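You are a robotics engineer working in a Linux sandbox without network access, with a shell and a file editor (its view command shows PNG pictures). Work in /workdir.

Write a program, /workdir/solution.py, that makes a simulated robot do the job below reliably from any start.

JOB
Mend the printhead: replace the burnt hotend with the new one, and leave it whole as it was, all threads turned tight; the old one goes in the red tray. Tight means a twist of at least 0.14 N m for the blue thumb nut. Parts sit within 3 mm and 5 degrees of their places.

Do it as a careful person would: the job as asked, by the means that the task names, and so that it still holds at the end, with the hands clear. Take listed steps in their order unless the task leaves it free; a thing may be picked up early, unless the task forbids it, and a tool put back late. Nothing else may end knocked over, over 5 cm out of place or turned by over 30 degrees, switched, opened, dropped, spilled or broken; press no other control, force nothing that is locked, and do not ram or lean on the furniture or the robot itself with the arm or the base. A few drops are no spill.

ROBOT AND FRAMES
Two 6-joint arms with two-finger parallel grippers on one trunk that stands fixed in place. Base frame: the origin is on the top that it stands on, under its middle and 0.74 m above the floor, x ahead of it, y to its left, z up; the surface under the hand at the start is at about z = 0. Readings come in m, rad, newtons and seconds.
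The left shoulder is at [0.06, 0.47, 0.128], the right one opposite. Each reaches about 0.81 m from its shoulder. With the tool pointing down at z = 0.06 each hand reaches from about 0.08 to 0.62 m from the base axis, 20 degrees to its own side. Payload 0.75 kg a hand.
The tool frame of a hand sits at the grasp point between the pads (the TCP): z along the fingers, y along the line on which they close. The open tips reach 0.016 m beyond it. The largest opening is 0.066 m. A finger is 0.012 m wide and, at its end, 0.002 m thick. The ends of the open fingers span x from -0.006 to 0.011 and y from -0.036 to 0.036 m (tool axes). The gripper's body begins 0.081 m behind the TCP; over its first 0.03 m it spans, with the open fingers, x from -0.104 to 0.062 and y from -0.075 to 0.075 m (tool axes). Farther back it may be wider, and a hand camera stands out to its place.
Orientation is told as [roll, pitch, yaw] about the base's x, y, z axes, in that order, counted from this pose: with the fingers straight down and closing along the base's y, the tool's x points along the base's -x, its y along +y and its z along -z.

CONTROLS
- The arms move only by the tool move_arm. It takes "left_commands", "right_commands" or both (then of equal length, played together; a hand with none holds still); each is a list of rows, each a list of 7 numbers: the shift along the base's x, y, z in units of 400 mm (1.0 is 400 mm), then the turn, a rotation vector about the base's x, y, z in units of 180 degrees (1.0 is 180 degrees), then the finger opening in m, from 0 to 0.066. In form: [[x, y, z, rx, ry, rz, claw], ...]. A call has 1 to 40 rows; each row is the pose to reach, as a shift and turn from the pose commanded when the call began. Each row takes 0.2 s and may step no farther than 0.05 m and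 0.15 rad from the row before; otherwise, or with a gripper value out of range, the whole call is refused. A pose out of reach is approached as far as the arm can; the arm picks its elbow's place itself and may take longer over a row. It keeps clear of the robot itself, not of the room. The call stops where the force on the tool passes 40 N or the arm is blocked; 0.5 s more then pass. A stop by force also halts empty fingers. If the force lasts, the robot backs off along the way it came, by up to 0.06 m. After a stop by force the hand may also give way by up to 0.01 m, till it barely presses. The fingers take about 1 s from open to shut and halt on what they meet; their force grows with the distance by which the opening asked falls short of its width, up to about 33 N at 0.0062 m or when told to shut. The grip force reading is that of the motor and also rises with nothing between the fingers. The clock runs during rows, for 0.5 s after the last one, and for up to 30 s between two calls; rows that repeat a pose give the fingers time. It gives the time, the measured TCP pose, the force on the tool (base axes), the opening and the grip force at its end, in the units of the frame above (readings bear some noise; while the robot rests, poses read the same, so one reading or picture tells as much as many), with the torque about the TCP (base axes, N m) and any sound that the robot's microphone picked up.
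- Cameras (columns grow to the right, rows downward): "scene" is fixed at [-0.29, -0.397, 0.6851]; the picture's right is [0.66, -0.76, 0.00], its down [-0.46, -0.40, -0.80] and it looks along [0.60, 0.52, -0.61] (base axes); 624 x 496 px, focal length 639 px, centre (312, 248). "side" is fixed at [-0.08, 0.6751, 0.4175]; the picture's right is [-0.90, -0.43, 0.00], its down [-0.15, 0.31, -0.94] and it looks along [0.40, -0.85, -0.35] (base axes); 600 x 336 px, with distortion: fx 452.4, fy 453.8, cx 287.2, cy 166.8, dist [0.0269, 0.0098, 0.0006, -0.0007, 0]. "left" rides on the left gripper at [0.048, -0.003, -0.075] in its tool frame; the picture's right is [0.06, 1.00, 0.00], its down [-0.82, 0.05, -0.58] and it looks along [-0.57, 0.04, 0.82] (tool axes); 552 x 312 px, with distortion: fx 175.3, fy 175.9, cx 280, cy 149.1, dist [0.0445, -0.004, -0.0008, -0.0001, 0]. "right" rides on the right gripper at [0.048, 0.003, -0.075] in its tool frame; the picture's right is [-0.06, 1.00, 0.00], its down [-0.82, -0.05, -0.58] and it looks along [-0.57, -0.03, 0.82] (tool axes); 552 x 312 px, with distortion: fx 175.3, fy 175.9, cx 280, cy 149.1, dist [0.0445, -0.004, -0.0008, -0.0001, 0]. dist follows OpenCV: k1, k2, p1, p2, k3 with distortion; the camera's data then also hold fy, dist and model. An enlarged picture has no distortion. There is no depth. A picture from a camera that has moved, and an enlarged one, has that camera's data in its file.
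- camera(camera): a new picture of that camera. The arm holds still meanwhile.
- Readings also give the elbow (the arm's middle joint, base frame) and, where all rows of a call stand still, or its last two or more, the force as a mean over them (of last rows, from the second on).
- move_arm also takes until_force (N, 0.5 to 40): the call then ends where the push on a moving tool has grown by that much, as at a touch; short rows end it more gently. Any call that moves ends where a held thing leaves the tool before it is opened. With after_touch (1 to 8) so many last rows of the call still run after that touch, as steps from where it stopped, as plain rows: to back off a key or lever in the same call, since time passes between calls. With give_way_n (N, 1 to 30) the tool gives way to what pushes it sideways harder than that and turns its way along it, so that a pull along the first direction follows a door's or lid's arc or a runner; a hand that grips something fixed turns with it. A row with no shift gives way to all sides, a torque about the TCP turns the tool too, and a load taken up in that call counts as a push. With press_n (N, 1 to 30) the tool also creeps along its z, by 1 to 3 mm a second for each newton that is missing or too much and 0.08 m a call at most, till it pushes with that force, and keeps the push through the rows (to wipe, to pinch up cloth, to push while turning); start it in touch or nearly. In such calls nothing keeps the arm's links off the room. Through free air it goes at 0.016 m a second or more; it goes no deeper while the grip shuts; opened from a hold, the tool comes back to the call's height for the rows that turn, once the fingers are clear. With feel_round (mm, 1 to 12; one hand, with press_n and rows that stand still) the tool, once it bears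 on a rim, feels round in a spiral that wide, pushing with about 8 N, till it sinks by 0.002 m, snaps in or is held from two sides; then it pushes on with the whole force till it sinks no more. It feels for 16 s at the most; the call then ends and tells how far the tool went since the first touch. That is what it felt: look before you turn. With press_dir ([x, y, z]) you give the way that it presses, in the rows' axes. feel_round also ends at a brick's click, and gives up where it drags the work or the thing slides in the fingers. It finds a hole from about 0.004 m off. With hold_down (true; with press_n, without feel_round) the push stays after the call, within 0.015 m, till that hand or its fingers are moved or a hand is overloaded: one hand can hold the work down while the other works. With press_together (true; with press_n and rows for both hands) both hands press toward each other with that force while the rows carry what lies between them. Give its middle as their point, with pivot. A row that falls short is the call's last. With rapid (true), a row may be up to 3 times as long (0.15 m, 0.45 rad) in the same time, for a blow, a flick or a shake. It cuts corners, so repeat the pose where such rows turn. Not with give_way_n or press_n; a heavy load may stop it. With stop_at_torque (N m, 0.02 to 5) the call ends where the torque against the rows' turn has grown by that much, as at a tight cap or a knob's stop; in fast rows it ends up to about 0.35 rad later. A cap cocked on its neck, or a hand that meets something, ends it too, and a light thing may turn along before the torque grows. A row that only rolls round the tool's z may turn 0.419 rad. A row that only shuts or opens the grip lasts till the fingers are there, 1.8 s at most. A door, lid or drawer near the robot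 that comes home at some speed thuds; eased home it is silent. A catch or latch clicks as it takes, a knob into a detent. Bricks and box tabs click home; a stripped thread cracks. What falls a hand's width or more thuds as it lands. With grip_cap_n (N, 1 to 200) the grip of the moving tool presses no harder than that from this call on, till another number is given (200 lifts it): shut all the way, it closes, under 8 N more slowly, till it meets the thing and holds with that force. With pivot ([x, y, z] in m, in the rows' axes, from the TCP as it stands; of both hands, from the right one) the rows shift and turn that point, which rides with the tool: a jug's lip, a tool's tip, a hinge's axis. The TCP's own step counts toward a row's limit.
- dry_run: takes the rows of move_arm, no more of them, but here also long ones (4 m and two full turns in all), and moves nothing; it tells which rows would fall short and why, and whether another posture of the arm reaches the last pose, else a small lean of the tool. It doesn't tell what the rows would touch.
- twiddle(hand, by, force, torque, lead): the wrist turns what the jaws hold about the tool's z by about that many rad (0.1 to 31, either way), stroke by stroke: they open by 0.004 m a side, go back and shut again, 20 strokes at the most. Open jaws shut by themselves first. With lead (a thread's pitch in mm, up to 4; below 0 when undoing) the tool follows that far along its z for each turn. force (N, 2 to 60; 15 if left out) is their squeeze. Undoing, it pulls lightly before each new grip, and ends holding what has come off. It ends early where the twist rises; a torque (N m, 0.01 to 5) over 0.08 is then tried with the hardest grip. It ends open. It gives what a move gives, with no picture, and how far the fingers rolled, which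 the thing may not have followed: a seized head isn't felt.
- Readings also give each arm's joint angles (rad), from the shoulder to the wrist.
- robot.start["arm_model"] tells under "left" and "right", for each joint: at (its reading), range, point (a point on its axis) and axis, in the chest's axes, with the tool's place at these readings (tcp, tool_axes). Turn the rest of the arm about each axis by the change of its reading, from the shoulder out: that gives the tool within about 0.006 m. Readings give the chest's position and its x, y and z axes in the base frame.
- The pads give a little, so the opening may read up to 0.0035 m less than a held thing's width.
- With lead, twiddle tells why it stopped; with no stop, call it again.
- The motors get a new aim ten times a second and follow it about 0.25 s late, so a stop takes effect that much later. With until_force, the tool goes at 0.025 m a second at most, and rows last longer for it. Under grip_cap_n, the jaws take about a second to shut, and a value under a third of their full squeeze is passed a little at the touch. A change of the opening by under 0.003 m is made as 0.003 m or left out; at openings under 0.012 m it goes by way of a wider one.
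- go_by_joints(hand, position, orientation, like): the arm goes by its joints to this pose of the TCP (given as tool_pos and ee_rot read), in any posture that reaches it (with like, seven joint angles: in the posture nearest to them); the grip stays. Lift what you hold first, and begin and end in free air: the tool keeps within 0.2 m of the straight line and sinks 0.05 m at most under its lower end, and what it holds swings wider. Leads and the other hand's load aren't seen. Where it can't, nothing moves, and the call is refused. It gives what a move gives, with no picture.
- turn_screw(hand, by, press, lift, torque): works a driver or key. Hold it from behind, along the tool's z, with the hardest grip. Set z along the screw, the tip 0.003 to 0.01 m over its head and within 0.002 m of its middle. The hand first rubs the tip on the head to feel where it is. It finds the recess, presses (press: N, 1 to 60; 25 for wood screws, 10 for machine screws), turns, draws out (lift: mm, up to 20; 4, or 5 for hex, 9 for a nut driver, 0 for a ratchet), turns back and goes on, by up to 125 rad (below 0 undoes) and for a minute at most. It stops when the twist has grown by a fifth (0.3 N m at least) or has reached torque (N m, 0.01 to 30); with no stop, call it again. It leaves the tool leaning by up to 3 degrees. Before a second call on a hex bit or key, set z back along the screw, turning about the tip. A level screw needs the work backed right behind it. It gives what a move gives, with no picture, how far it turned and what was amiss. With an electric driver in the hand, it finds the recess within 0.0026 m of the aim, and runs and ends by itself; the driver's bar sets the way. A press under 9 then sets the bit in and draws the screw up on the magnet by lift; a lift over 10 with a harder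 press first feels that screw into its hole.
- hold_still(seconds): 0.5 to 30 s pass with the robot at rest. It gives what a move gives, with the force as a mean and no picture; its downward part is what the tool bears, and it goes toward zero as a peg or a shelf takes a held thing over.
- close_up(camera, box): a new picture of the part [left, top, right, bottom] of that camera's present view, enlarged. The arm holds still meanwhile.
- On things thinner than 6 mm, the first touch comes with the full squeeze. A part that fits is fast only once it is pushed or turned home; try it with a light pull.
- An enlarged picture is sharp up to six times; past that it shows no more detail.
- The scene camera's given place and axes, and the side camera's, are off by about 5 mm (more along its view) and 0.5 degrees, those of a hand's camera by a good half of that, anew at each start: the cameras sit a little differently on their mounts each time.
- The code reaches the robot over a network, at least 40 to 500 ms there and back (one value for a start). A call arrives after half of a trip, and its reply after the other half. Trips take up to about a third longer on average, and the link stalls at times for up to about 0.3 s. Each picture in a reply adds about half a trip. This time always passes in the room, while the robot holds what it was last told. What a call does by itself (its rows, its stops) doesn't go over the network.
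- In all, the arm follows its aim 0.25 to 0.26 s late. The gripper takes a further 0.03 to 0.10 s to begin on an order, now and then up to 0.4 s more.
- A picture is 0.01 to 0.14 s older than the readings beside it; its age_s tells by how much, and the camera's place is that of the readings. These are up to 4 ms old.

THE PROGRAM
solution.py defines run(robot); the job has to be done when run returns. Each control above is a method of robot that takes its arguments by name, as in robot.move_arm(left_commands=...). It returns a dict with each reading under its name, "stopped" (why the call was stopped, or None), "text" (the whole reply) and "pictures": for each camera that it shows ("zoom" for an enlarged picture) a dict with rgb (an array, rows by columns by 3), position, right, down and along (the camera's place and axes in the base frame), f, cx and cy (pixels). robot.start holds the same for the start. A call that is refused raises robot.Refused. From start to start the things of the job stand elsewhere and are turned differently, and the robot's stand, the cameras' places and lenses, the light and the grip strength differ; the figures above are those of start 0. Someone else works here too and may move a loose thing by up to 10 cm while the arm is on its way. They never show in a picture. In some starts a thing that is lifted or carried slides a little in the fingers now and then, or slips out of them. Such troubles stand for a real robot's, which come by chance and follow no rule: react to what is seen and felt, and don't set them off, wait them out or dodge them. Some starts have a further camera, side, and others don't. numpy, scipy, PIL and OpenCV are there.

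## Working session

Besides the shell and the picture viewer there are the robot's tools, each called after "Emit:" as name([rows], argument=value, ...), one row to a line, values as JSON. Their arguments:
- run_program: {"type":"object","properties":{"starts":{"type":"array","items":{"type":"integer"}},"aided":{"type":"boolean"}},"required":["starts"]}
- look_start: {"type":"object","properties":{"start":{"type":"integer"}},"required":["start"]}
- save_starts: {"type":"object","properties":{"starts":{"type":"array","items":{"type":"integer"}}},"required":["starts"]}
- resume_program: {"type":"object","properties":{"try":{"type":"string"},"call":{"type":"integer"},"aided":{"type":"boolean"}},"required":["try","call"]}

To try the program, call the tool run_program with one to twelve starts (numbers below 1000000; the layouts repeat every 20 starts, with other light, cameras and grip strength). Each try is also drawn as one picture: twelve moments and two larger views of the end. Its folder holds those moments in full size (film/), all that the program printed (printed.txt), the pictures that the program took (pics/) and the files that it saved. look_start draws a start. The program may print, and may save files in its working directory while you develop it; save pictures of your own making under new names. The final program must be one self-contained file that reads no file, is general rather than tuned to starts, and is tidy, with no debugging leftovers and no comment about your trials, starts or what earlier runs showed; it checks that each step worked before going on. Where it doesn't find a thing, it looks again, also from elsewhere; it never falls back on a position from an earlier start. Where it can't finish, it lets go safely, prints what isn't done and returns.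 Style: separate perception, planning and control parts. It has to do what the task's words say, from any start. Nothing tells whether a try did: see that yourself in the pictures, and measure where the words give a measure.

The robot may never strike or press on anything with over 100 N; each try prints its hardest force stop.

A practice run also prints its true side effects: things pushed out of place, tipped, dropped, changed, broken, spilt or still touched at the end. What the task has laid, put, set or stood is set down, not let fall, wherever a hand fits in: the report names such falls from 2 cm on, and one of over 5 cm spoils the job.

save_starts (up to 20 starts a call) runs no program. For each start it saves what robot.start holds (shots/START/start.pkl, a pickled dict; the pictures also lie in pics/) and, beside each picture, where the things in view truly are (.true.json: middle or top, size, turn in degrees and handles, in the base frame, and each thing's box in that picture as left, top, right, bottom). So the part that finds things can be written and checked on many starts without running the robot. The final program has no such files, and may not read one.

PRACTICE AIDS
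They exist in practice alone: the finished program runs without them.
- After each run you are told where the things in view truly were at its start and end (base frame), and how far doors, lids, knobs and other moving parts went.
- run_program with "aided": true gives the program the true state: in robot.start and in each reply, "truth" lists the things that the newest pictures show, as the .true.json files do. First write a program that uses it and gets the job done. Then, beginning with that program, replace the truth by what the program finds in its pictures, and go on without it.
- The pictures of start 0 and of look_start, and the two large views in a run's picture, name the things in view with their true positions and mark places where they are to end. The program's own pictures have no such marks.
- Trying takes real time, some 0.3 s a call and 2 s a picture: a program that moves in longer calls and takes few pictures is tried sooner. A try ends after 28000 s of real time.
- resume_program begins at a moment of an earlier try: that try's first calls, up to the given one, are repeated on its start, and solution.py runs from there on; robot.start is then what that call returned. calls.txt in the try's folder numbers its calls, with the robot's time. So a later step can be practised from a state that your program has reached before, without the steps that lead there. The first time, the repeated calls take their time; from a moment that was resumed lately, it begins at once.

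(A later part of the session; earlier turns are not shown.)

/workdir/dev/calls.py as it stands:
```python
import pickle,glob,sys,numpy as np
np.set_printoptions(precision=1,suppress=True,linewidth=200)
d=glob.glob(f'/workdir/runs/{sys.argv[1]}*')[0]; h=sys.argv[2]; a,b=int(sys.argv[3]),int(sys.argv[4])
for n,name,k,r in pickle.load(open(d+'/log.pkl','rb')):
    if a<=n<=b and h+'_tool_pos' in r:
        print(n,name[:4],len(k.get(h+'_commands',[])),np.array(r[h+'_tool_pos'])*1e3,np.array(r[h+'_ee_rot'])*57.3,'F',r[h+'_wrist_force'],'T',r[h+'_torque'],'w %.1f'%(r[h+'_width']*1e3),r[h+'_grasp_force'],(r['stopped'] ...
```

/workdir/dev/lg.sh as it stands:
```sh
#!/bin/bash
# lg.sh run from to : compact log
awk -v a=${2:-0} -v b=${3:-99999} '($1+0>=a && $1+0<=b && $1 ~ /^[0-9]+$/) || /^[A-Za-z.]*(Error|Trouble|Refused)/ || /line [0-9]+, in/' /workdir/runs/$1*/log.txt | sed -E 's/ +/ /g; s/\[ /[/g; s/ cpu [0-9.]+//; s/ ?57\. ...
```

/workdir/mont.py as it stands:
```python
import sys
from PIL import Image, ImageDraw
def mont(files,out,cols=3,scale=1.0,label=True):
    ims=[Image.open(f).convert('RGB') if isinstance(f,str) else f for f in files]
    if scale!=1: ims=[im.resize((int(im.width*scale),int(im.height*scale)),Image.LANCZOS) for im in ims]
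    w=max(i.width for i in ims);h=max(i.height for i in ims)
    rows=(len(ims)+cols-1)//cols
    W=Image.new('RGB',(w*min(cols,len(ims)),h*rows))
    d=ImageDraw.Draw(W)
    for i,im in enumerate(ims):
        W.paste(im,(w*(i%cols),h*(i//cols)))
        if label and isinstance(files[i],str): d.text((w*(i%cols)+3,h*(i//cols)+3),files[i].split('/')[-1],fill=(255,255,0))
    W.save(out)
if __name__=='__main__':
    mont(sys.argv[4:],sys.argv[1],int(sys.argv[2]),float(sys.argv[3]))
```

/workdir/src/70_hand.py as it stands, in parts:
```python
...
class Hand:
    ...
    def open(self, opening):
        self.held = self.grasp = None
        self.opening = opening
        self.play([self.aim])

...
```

```bash
cd /workdir; sed -E 's/ +/ /g; s/\[ /[/g' runs/024_start0/log.txt | grep -v look | cut -c1-420 | awk '{$1="";$2="";print}'
```

```text
  <find> tray scene True [269.2 -192.6 12. ] [0. 0. 57.3] cpu 0.5
  <find_seated> new hotend False cpu 0.0
  <find> new hotend scene True [202.9 126.6 22.9] [9.5 56.5 -0. ] cpu 0.3
  <reach> right thumb nut lean 0 wrist az 128 cam down open 34
  aim -1.50 q -1.492 lag -0.008 tz 0.14 f [3.4 8.5 -0.1] w 19.6 [-90.0, -90.0]
  aim -1.46 q -1.468 lag 0.008 tz -0.18 f [4.3 7.6 1.6] w 19.6 [-90.0, -89.0]
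  aim -1.42 q -1.424 lag 0.004 tz -0.18 f [-0.3 1.8 -0.2] w 19.6 [-90.0, -87.0]
  aim -1.38 q -1.386 lag 0.006 tz -0.16 f [4.1 8.3 1.1] w 19.6 [-90.0, -86.0]
  aim -1.34 q -1.346 lag 0.006 tz -0.15 f [0.8 1.2 -0.9] w 19.6 [-90.0, -83.0]
  aim -1.30 q -1.307 lag 0.007 tz -0.15 f [1. 4.5 -0.3] w 19.6 [-90.0, -81.0]
  aim -1.26 q -1.267 lag 0.007 tz -0.12 f [0.3 -1.1 0.6] w 19.6 [-90.0, -79.0]
  aim -1.22 q -1.225 lag 0.005 tz -0.11 f [2. 3.7 0.9] w 19.6 [-90.0, -77.0]
  aim -1.18 q -1.190 lag 0.010 tz -0.11 f [4. 9.1 0.7] w 19.6 [-90.0, -75.0]
  aim -1.14 q -1.145 lag 0.005 tz -0.12 f [2.8 6.2 0.5] w 19.6 [-90.0, -72.0]
  aim -1.10 q -1.108 lag 0.008 tz -0.12 f [2.7 6.2 -0.2] w 19.6 [-90.0, -70.0]
  aim -1.06 q -1.068 lag 0.008 tz -0.10 f [1.2 3.4 -0.2] w 19.6 [-90.0, -68.0]
  aim -1.02 q -1.025 lag 0.005 tz -0.08 f [3.3 6.5 0.2] w 19.6 [-90.0, -66.0]
  aim -0.98 q -0.988 lag 0.008 tz -0.14 f [2.5 5.3 -0.6] w 19.6 [-90.0, -64.0]
  aim -0.94 q -0.951 lag 0.011 tz -0.13 f [2. 5.5 1. ] w 19.6 [-90.0, -61.0]
  aim 0.50 q 0.496 lag 0.004 tz -0.08 f [2.1 4.5 -0.7] w 19.6 [-90.0, 21.0]
  aim 0.25 q 0.264 lag -0.014 tz 0.08 f [1. 2.4 -0.1] w 19.6 [-90.0, 8.0]
  aim 0.00 q 0.014 lag -0.014 tz 0.10 f [1. -1. -1.2] w 19.6 [-90.0, -7.0]
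  aim -0.25 q -0.243 lag -0.007 tz 0.10 f [2.7 2.9 0.1] w 19.6 [-90.0, -21.0]
  aim -0.50 q -0.489 lag -0.011 tz 0.08 f [2.4 4.9 -0.5] w 19.6 [-90.0, -35.0]
  aim -0.75 q -0.738 lag -0.012 tz 0.10 f [-1.4 -0.7 -0.8] w 19.6 [-90.0, -50.0]
  aim -1.10 q -1.084 lag -0.016 tz 0.11 f [0. -2.2 -1.1] w 19.6 [-90.0, -69.0]
  aim -1.14 q -1.129 lag -0.011 tz 0.14 f [-0.4 -2.9 -1.8] w 19.6 [-90.0, -72.0]
  aim -1.18 q -1.171 lag -0.009 tz 0.13 f [-0.1 -0.8 -0.2] w 19.6 [-90.0, -74.0]
  aim -1.22 q -1.210 lag -0.010 tz 0.14 f [0.6 0.2 0.7] w 19.6 [-90.0, -76.0]
  aim -1.26 q -1.251 lag -0.009 tz 0.11 f [-0.4 -1.6 0.1] w 19.6 [-90.0, -79.0]
  aim -1.30 q -1.290 lag -0.010 tz 0.15 f [-0.5 -2.1 0.7] w 19.6 [-90.0, -81.0]
  aim -1.34 q -1.330 lag -0.010 tz 0.12 f [-0.4 -0.3 0.9] w 19.6 [-90.0, -83.0]
  aim -1.38 q -1.368 lag -0.012 tz 0.17 f [-2.2 -5.6 -1.7] w 19.6 [-90.0, -85.0]
  aim -1.42 q -1.405 lag -0.015 tz 0.20 f [-2.1 -6. -1.8] w 19.6 [-90.0, -87.0]
  aim -1.46 q -1.445 lag -0.015 tz 0.21 f [-2.1 -4.5 -1.6] w 19.6 [-90.0, -89.0]
  aim -1.50 q -1.485 lag -0.015 tz 0.24 f [-2.4 -4.4 -2.5] w 19.6 [-90.0, -91.0]
  aim -1.54 q -1.527 lag -0.013 tz 0.22 f [-0.5 -0.5 -0.7] w 19.6 [-90.0, -92.0]
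  aim -1.58 q -1.566 lag -0.014 tz 0.22 f [0.4 -1. -0.3] w 19.6 [-90.0, -93.0]
  aim -1.62 q -1.606 lag -0.014 tz 0.18 f [0.3 -0.3 -0.2] w 19.6 [-90.0, -93.0]
  aim -1.66 q -1.648 lag -0.012 tz 0.17 f [-0.2 -1.1 0. ] w 19.6 [-90.0, -93.0]
  aim -1.70 q -1.693 lag -0.007 tz 0.18 f [1.4 3.5 -0.3] w 19.6 [-90.0, -93.0]
  aim -1.74 q -1.731 lag -0.009 tz 0.19 f [-0.2 -1.7 0. ] w 19.6 [-90.0, -94.0]
  aim -1.78 q -1.770 lag -0.010 tz 0.17 f [1.4 2.5 -0.5] w 19.6 [-90.0, -94.0]
  aim -1.82 q -1.805 lag -0.015 tz 0.17 f [-0.9 0.6 -0.7] w 19.6 [-90.0, -94.0]
  aim -1.86 q -1.848 lag -0.012 tz 0.21 f [2.5 3.8 -0.1] w 19.6 [-90.0, -94.0]
  aim -1.90 q -1.885 lag -0.015 tz 0.17 f [0.6 -0.4 0. ] w 19.3 [-90.0, -94.0]
  aim -1.94 q -1.929 lag -0.011 tz 0.16 f [1.7 5.3 0. ] w 19.3 [-90.0, -94.0]
  aim -1.98 q -1.967 lag -0.013 tz 0.16 f [1.7 3.1 0.2] w 19.6 [-90.0, -94.0]
  aim -1.96 q -1.969 lag 0.009 tz -0.16 f [0.3 1.4 0.4] w 19.6 [-90.0, -94.0]
  aim -1.92 q -1.930 lag 0.010 tz -0.17 f [1.2 2.9 0.6] w 19.6 [-90.0, -93.0]
  aim -1.88 q -1.894 lag 0.014 tz -0.17 f [-0.7 -1. -0.3] w 19.6 [-90.0, -91.0]
  aim -1.84 q -1.847 lag 0.007 tz -0.18 f [0. 0.4 0.6] w 19.6 [-90.0, -89.0]
  aim -1.80 q -1.808 lag 0.008 tz -0.20 f [-1.5 -0.1 0.4] w 19.6 [-90.0, -86.0]
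  aim -1.76 q -1.770 lag 0.010 tz -0.18 f [-1.1 -1.3 -0.3] w 19.6 [-90.0, -84.0]
  aim -1.72 q -1.728 lag 0.008 tz -0.16 f [1.3 1.3 0.9] w 19.6 [-90.0, -82.0]
  aim -1.68 q -1.684 lag 0.004 tz -0.14 f [-0.1 -0.3 0.1] w 19.6 [-90.0, -79.0]
  aim -1.64 q -1.651 lag 0.011 tz -0.11 f [-1. -2.4 -0.4] w 19.6 [-90.0, -77.0]
  aim -1.60 q -1.607 lag 0.007 tz -0.11 f [0.6 2.2 -0.6] w 19.6 [-90.0, -75.0]
  aim -1.56 q -1.567 lag 0.007 tz -0.15 f [0.7 0.9 0.6] w 19.6 [-90.0, -73.0]
  aim -1.52 q -1.524 lag 0.004 tz -0.11 f [1.3 3.5 -0.4] w 19.6 [-90.0, -70.0]
  aim -1.48 q -1.491 lag 0.011 tz -0.11 f [-1.4 -1.5 -0.1] w 19.6 [-90.0, -68.0]
  aim -1.44 q -1.450 lag 0.010 tz -0.09 f [-1. -0.4 0.5] w 19.6 [-90.0, -66.0]
  aim -1.40 q -1.412 lag 0.012 tz -0.09 f [1.9 4.7 -0.9] w 19.6 [-90.0, -64.0]
  aim -1.36 q -1.363 lag 0.003 tz -0.09 f [3.7 8.4 2. ] w 19.6 [-90.0, -61.0]
  aim -1.32 q -1.333 lag 0.013 tz -0.12 f [1.6 4.6 0.3] w 19.6 [-90.0, -59.0]
  aim -1.28 q -1.292 lag 0.012 tz -0.08 f [2.7 6.7 2.3] w 19.6 [-90.0, -57.0]
  aim -1.24 q -1.251 lag 0.011 tz -0.09 f [1.1 4.4 -0.1] w 19.6 [-90.0, -55.0]
  after stop clock: 104.0
  0.4003, 0.2519]
  -0.009, 0.004]
  -0.2, 0.2]
  -0.04, 0.03]
 
 
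  [0.41, -0.618, 0.0, 2.039, 0.003, 1.71, 0.414]
  0.5201, 0.4068]
  -0.0123, 0.1288]
  -0.01, -1.054]
  -2.6, 0.1]
  -0.01, 0.19]
 
 
  [1.133, 0.529, 0.0, 1.138, -0.04, 1.436, 2.19]
  -0.2859, 0.35 [([0.285, 0.058, 0.108], -90.0), ([0.285, -0.018, 0.108], -93.0)] -2.1900000800268797
  clock: 105.7
  0.4003, 0.2519]
  -0.009, 0.004]
  -0.4, -0.4]
  [0.04, -0.13, 0.12]
  0.02, 0.02]
 
 
  [0.41, -0.618, 0.0, 2.039, 0.003, 1.71, 0.414]
  0.5201, 0.4068]
  -0.0123, 0.1288]
  -0.012, -1.056]
  -1.8, -0.5]
  [-0.59, -1.54, 0.08]
  0.058, 0.108], -90.0), ([0.285, -0.018, 0.108], -93.0)]
```

```bash
cd /workdir; bash dev/lg.sh 024_start11 60 200 | head -16; bash dev/lg.sh 024_start6 280 400 | head -8;  bash dev/lg.sh 024_start2 60 400 | cut -c1-170 | head -70
```

```text
 70 115 l (282/353) corr 0.2 | nut [(66/135)/(0/0)] at [-0.2 -37.9 101.2] z[0.2 -0.1] T[0 -38 101] y151 t0 tool [2.2 0. 14.8] w34.6
 77 128 l (278/350) corr 0.3 | nut [(62/135)/(0/0)] at [-0.2 -37.8 102.1] z[0.2 -0.1] T[0 -38 102] y129 t0 tool [1.9 -0.5 15.2] w33.8
 82 135 l (232/282) corr 0.3 | nut [(44/91)/(31/47)] at [0. -38. 103.] z[0.2 -0.1] T[0 -38 103] y105 t1 tool [2.5 0. 15.6] w19.5
 86 139 l (232/282) corr 0.8 | nut [(37/90)/(32/48)] at [0.1 -38.3 106.2] z[0.2 -0.2] T[0 -39 106] y105 t1 tool [2.4 0.1 15.7] w19.5
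 90 143 l (231/295) corr 0.4 | nut [(28/91)/(44/48)] at [-0.1 -38.1 125.5] z[-0.2 0.7] T[0 -38 126] y105 t1 tool [2.6 0.2 15.3] w19.5
 95 159 l (56/131) corr 2.9 | nut [(66/94)/(30/38)] at [88.1 -33. 34.4] z[0.7 -0.2] T[88 -33 34] y168 t1 tool [2.9 0. 15.6] w19.5
 99 163 TROUBLE the does not as expected
 99 163 l (27/106) corr 0.0 | nut [(69/94)/(18/35)] at [89.8 -31.9 14.8] z[-0. 0.1] T[90 -32 15] y168 t1 tool [2.9 0. 15.6] w19.5
 99 163 Traceback (most recent call last):
 /line 94/in run
 /line 20/in run
 /line 1584/in set_down
 /line 61/in look
 /line 1030/in look
job.Trouble: the does not as expected
 282 325 <reach> right burnt hotend lean 55 wrist az -75 cam up open 36
 286 337 r (368/454) corr 2.0 | burnt hotend [(53/68)/(19/21)] at [-0.1 0. 62.5] z[0. 0.1] T[0 0 62] y-90 t0 tool [-34.3 -1.9 39.2] w36.7
 290 339 r (387/498) corr 0.9 | burnt hotend [(66/77)/(38/41)] at [-0. 0. 62.6] z[0.1 -0.1] T[0 0 62] y-90 t0 tool [-7.4 -0.6 16.9] w36.7
 298 348 r (327/356) corr 1.2 | burnt hotend [(28/66)/(46/61)] at [-2.1 -0.2 97.6] z[2.5 -3.9] T[-2 0 97] y-89 t4 tool [-6.5 -0.2 15.3] w20.5
 298 348 TROUBLE neither hand can move the burnt hotend
 298 348 Traceback (most recent call last):
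 /line 94/in run
 /line 24/in run
 62 95 l (249/304) corr 0.2 | nut [(74/137)/(19/23)] at [0.1 -38.3 100.7] z[0.3 -0.2] T[0 -38 100] y171 t0 tool [2.8 0.7 12.7] w33.5
 69 107 l (256/312) corr 0.3 | nut [(66/135)/(16/21)] at [0.1 -38.3 101.7] z[0.4 -0.3] T[0 -38 101] y147 t0 tool [2.9 -0. 11.9] w34.3
 75 115 l (226/264) corr 0.3 | nut [(45/94)/(24/30)] at [0.1 -38.2 102.1] z[0.3 -0.3] T[0 -38 102] y124 t0 tool [1.9 0. 14.8] w19.9
 79 118 l (224/264) corr 0.2 | nut [(41/93)/(18/29)] at [0.1 -38.2 102.3] z[0.3 -0.4] T[0 -38 102] y124 t0 tool [1.9 0. 14.7] w19.9
 85 126 l (252/305) corr 0.3 | nut [(75/136)/(15/22)] at [0.1 -38.3 102.7] z[0.4 -0.4] T[0 -38 102] y124 t0 tool [2.5 -1.3 13.6] w33.5
 91 135 l (228/269) corr 0.3 | nut [(43/92)/(20/25)] at [0.2 -37.9 103.3] z[0.4 -0.5] T[0 -38 103] y101 t3 tool [2.2 0.1 13.9] w19.5
 95 138 l (228/270) corr 0.6 | nut [(48/92)/(21/27)] at [-0.2 -37.5 104.9] z[0.3 -0.5] T[0 -37 105] y101 t3 tool [2.2 -0. 14.1] w19.5
 99 141 l (221/263) corr 0.6 | nut [(40/94)/(27/29)] at [-0.2 -38. 125.1] z[0.2 -1.8] T[0 -38 125] y101 t3 tool [2. 0.1 14. ] w19.5
 104 156 l (80/111) corr 4.8 | nut [(58/97)/(31/43)] at [85.7 52.1 32.2] z[0.1 0.1] T[86 52 32] y-150 t4 tool [1.6 0. 15.6] w19.5
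 108 160 l (65/95) corr 1.0 | nut [(52/99)/(36/40)] at [87.4 49.5 14.5] z[-0.3 0.6] T[88 50 15] y-151 t4 tool [1.7 0. 15.7] w19.5
 112 164 l (60/82) corr 0.3 | nut [(36/99)/(30/40)] at [87.2 50.9 6.8] z[0. 0.1] T[88 51 7] y-151 t4 tool [1.7 -0.1 15.6] w19.5
 117 169 l (93/138) corr 1.2 | nut [(93/129)/(57/69)] at [88. 51.3 6.5] z[1.9 1.2] T[88 51 7] y-151 t0 tool [1.7 3.9 44.6] w33.5
 121 178 <reach> left nut lean 0 wrist az -110 cam down open 34
 125 188 l (233/271) corr 2.6 | nut [(71/118)/(52/74)] at [-0.2 38.1 96.7] z[0. -0.1] T[0 38 96] y-90 t0 tool [1.4 0.7 55. ] w33.5
 129 192 l (221/247) corr 0.8 | nut [(74/131)/(9/17)] at [0.1 37.9 97.3] z[0.1 -0.1] T[0 38 96] y-90 t0 tool [2.3 -0.7 18.1] w33.5
 134 196 l (249/260) corr 0.4 | nut [(83/135)/(12/22)] at [0.1 37.9 97.4] z[0.1 -0.1] T[0 38 96] y-90 t0 tool [3. 1.2 12.7] w33.5
 142 209 l (249/259) corr 0.3 | nut [(77/136)/(10/25)] at [0. 37.9 98.2] z[0.2 -0.1] T[0 38 97] y-117 t0 tool [2.9 -0.3 15.2] w34.3
 149 222 l (244/255) corr 0.3 | nut [(79/135)/(12/28)] at [0. 37.9 99.1] z[0.2 -0.2] T[0 38 98] y-139 t0 tool [3.7 0.1 15.3] w33.5
 156 235 l (246/257) corr 0.1 | nut [(87/136)/(13/23)] at [0. 37.9 100. ] z[0.3 -0.2] T[0 38 99] y-163 t0 tool [2.5 -0.5 15.2] w34.3
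 163 247 l (240/255) corr 0.2 | nut [(87/135)/(14/26)] at [0. 37.9 101. ] z[0.3 -0.2] T[0 38 100] y175 t0 tool [3.8 -0.2 14.8] w33.5
 170 259 l (242/257) corr 0.4 | nut [(85/135)/(12/23)] at [0. 37.9 102. ] z[0.3 -0.3] T[0 38 101] y151 t0 tool [2.1 -0.4 14.4] w33.5
 175 266 l (255/270) corr 0.2 | nut [(54/95)/(8/30)] at [-0. 38. 102.6] z[0.4 -0.3] T[0 38 102] y128 t0 tool [1.9 0.1 14.2] w19.9
 179 269 l (256/273) corr 0.2 | nut [(55/97)/(8/29)] at [-0. 38. 102.9] z[0.4 -0.3] T[0 38 102] y128 t0 tool [1.9 0.1 14.1] w19.9
 185 277 l (241/254) corr 0.4 | nut [(84/136)/(8/19)] at [0.1 37.9 102.9] z[0.4 -0.4] T[0 37 102] y128 t0 tool [2. -1.8 11.9] w33.5
 193 288 l (256/278) corr 0.1 | nut [(52/92)/(5/28)] at [-0.2 37.8 103.1] z[0.4 -0.4] T[-1 38 103] y105 t1 tool [2.9 0. 13.8] w19.5
 197 291 l (250/276) corr 0.8 | nut [(47/97)/(14/29)] at [-0.9 38.2 106.5] z[0.4 -0.5] T[-2 38 108] y105 t1 tool [2.5 -0.5 15.1] w19.5
 201 294 l (316/351) corr 0.2 | nut [(48/93)/(23/31)] at [-2.6 39. 129.8] z[0.9 -3.9] T[-3 39 130] y105 t1 tool [2.5 0. 14.5] w19.5
 205 306 l (97/128) corr 3.2 | nut [(48/97)/(27/38)] at [-8.7 108.5 35.2] z[0.4 -0.8] T[-9 109 36] y-91 t5 tool [2.9 -0.2 14.3] w19.5
 209 310 l (78/123) corr 1.0 | nut [(29/95)/(34/37)] at [-8.6 111.2 14.4] z[-0.2 -0.4] T[-9 112 15] y-92 t4 tool [2.9 0. 14.3] w19.5
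 213 314 l (71/109) corr 0.2 | nut [(34/96)/(27/32)] at [-8.4 111. 5.8] z[0. 0.1] T[-9 111 7] y-92 t1 tool [3. 0.1 14.3] w19.5
 218 319 l (122/169) corr 1.2 | nut [(92/127)/(50/64)] at [-8.4 111.1 6.6] z[-0.3 1.7] T[-9 111 7] y-92 t0 tool [0.6 -0.3 47.7] w33.5
 218 319 [cp nuts]
 223 326 <reach> left fan cover lean 15 wrist az 90 cam up open 66
 227 335 l (446/493) corr 2.3 | fan cover [(253/324)/(250/291)] at [0. 0.1 75.5] z[0.1 0.2] T[0 0 76] y-90 t0 tool [-5.7 2.5 48.3] w65.9
 231 339 l (430/488) corr 0.3 | fan cover [(281/380)/(248/294)] at [0.1 0.2 75.3] z[0.2 0.2] T[0 0 76] y-90 t0 tool [1.6 0.3 13.2] w65.9
 237 346 l (344/367) corr 1.9 | fan cover [(291/371)/(239/264)] at [0. 0.4 104.4] z[0.9 -0.] T[0 1 105] y-90 t1 tool [3.3 0.1 8.5] w53.0
 241 356 l (170/171) corr 6.2 | fan cover [(362/395)/(216/251)] at [52.4 150. 40.1] z[-0. 0.1] T[51 150 40] y-90 t0 tool [3.2 0.2 8.5] w53.0
 245 360 l (131/137) corr 0.3 | fan cover [(358/395)/(204/253)] at [55. 146.1 20.7] z[0.2 0.3] T[54 147 21] y-90 t0 tool [3.2 0.1 8.5] w53.0
 249 363 l (133/139) corr 0.5 | fan cover [(351/396)/(207/244)] at [54.8 147.6 14.2] z[0.1 0.2] T[54 148 15] y-90 t0 tool [3.2 0.1 8.5] w53.0
 254 369 l (187/189) corr 1.1 | fan cover [(343/392)/(263/308)] at [54.9 147.3 14.3] z[0.2 0.2] T[54 148 15] y-90 t0 tool [-0.7 -1.1 41.4] w65.9
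 254 369 [cp cover]
 260 376 <reach> right burnt hotend lean 55 wrist az -75 cam up open 36
 263 388 r (121/166) corr 9.4 w44.9
 267 395 r (363/466) corr 2.2 | burnt hotend [(52/67)/(21/21)] at [-0.1 -0. 62.9] z[-0. 0.] T[0 0 62] y-90 t0 tool [-43.4 -2.7 39.7] w35.9
 271 399 r (370/491) corr 1.4 | burnt hotend [(65/81)/(27/27)] at [-0. -0.1 62.9] z[0. 0.] T[0 0 62] y-90 t0 tool [-10.4 -0.9 16.7] w35.9
 277 408 r (332/430) corr 2.7 | burnt hotend [(34/44)/(22/24)] at [-1.1 -0.8 63.5] z[2.4 -1.] T[-1 0 64] y-93 t3 tool [-4.7 -0.1 16.7] w21.5
 282 423 r (139/174) corr 7.0 | burnt hotend [(37/70)/(23/107)] at [-15.1 -209. 39.6] z[57.3 -1.4 1.5] T[-13 -209 40] y96 t88 tool [-4.4 -0. 17.1] w20.7
 286 427 TROUBLE the burnt hotend is not where it was expected
 286 427 r (42/65) corr 0.6 | burnt hotend [(30/66)/(5/105)] at [-18. -204.4 20.7] z[57.3 -0.6 0.2] T[-16 -204 21] y92 t90 tool [-4.5 -0.1 16.5] w20.7
 286 427 Traceback (most recent call last):
 /line 94/in run
 /line 24/in run
 /line 1584/in set_down
 /line 61/in look
 /line 1035/in look
job.Trouble: the burnt hotend is not where it was expected
```

```bash
cd /workdir; python3 mont.py view/a.png 1 0.85 runs/024_start11/m0099.jpg runs/024_start2/m0277.jpg runs/024_start2/m0286.jpg runs/024_start6/m0298.jpg; python3 dev/calls.py 024_start2 right 271 280; python3 dev/calls.py 024_start6 right 290 298
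```

```text
272 move 2 [237.9  60.2  90.3] [ -4.7  55.4 -78.5] F [1.6, 4.0, 0.4] T [-0.03, 0.04, 0.04] w 35.9 0.0  
273 move 1 [237.   60.   90.2] [ -5.   55.5 -78.8] F [-1.1, -0.6, 0.1] T [0.5, -0.42, -1.06] w 21.5 32.6  
274 move 8 [237.2  56.2  90.8] [ -8.   51.8 -82.3] F [4.2, 18.2, -23.6] T [0.59, -0.62, -0.86] w 21.5 33.8  
278 move 40 [ 232.7 -148.8  192.2] [23.5  1.6 99.5] F [-2.5, -1.6, -0.5] T [-0.02, -0.08, -0.08] w 20.7 32.6  
279 move 18 [ 239.5 -145.7   67.2] [  4.  -41.  176.1] F [1.2, 0.7, 2.0] T [-0.06, 0.05, -0.09] w 20.7 32.9  
291 move 2 [282.9  10.9  85.7] [ -2.8  54.3 -73.7] F [-0.4, -1.0, 2.3] T [-0.04, 0.02, 0.05] w 36.7 0.0  
292 move 2 [282.2  10.1  85.2] [ -3.1  54.1 -73.8] F [2.5, 2.3, -1.6] T [-0.05, 0.04, 0.0] w 36.7 0.1  
293 move 2 [283.2  11.4  86.8] [ -2.7  54.6 -73.8] F [1.4, 0.8, -0.1] T [-0.07, 0.04, 0.06] w 36.7 0.1  
294 move 1 [281.1  11.8  87.8] [ -3.8  54.9 -74.6] F [-3.2, -4.6, 1.4] T [0.48, -0.44, -1.07] w 21.5 33.3  
295 move 8 [281.3   9.7 120.8] [ -4.9  54.  -75.8] F [0.0, 0.7, -3.5] T [0.08, -0.06, -0.07] w 20.5 33.0  
```

View /workdir/view/a.png

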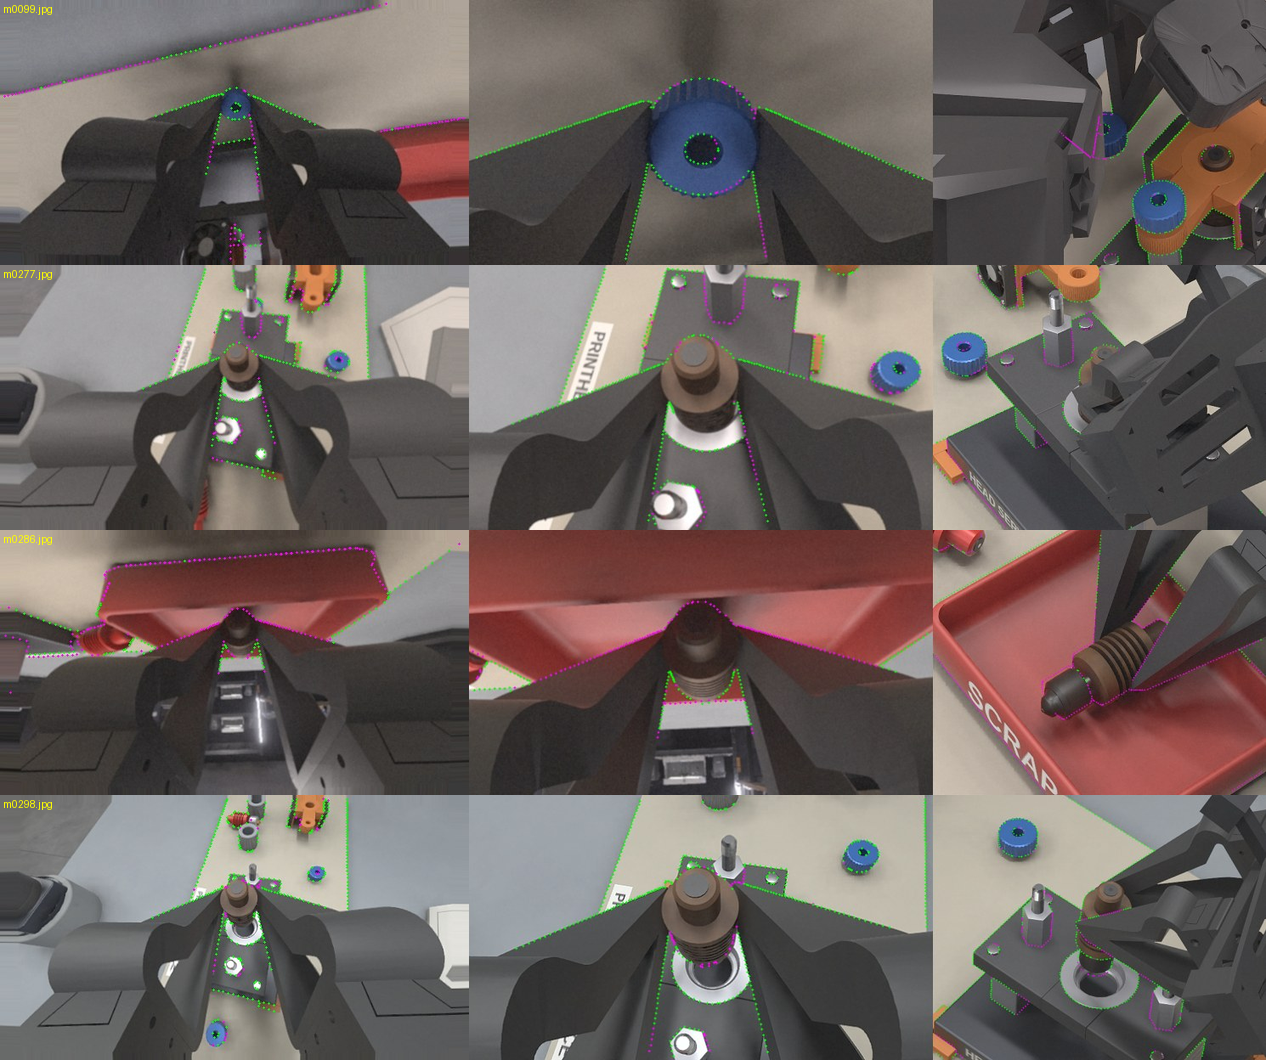

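```bash
cd /workdir; python3 - <<'EOF'
from PIL import Image
from mont import mont
ims=[]
for f in ('024_start11/m0090','024_start2/m0209','024_start2/m0142','024_start2/m0213'):
    im=Image.open(f'runs/{f}.jpg'); ims.append(im.crop((552+156,36,552+396,276)).resize((600,600),Image.LANCZOS))
mont(ims,'view/a.png',2,0.9)
EOF
```

```text
(no output)
```

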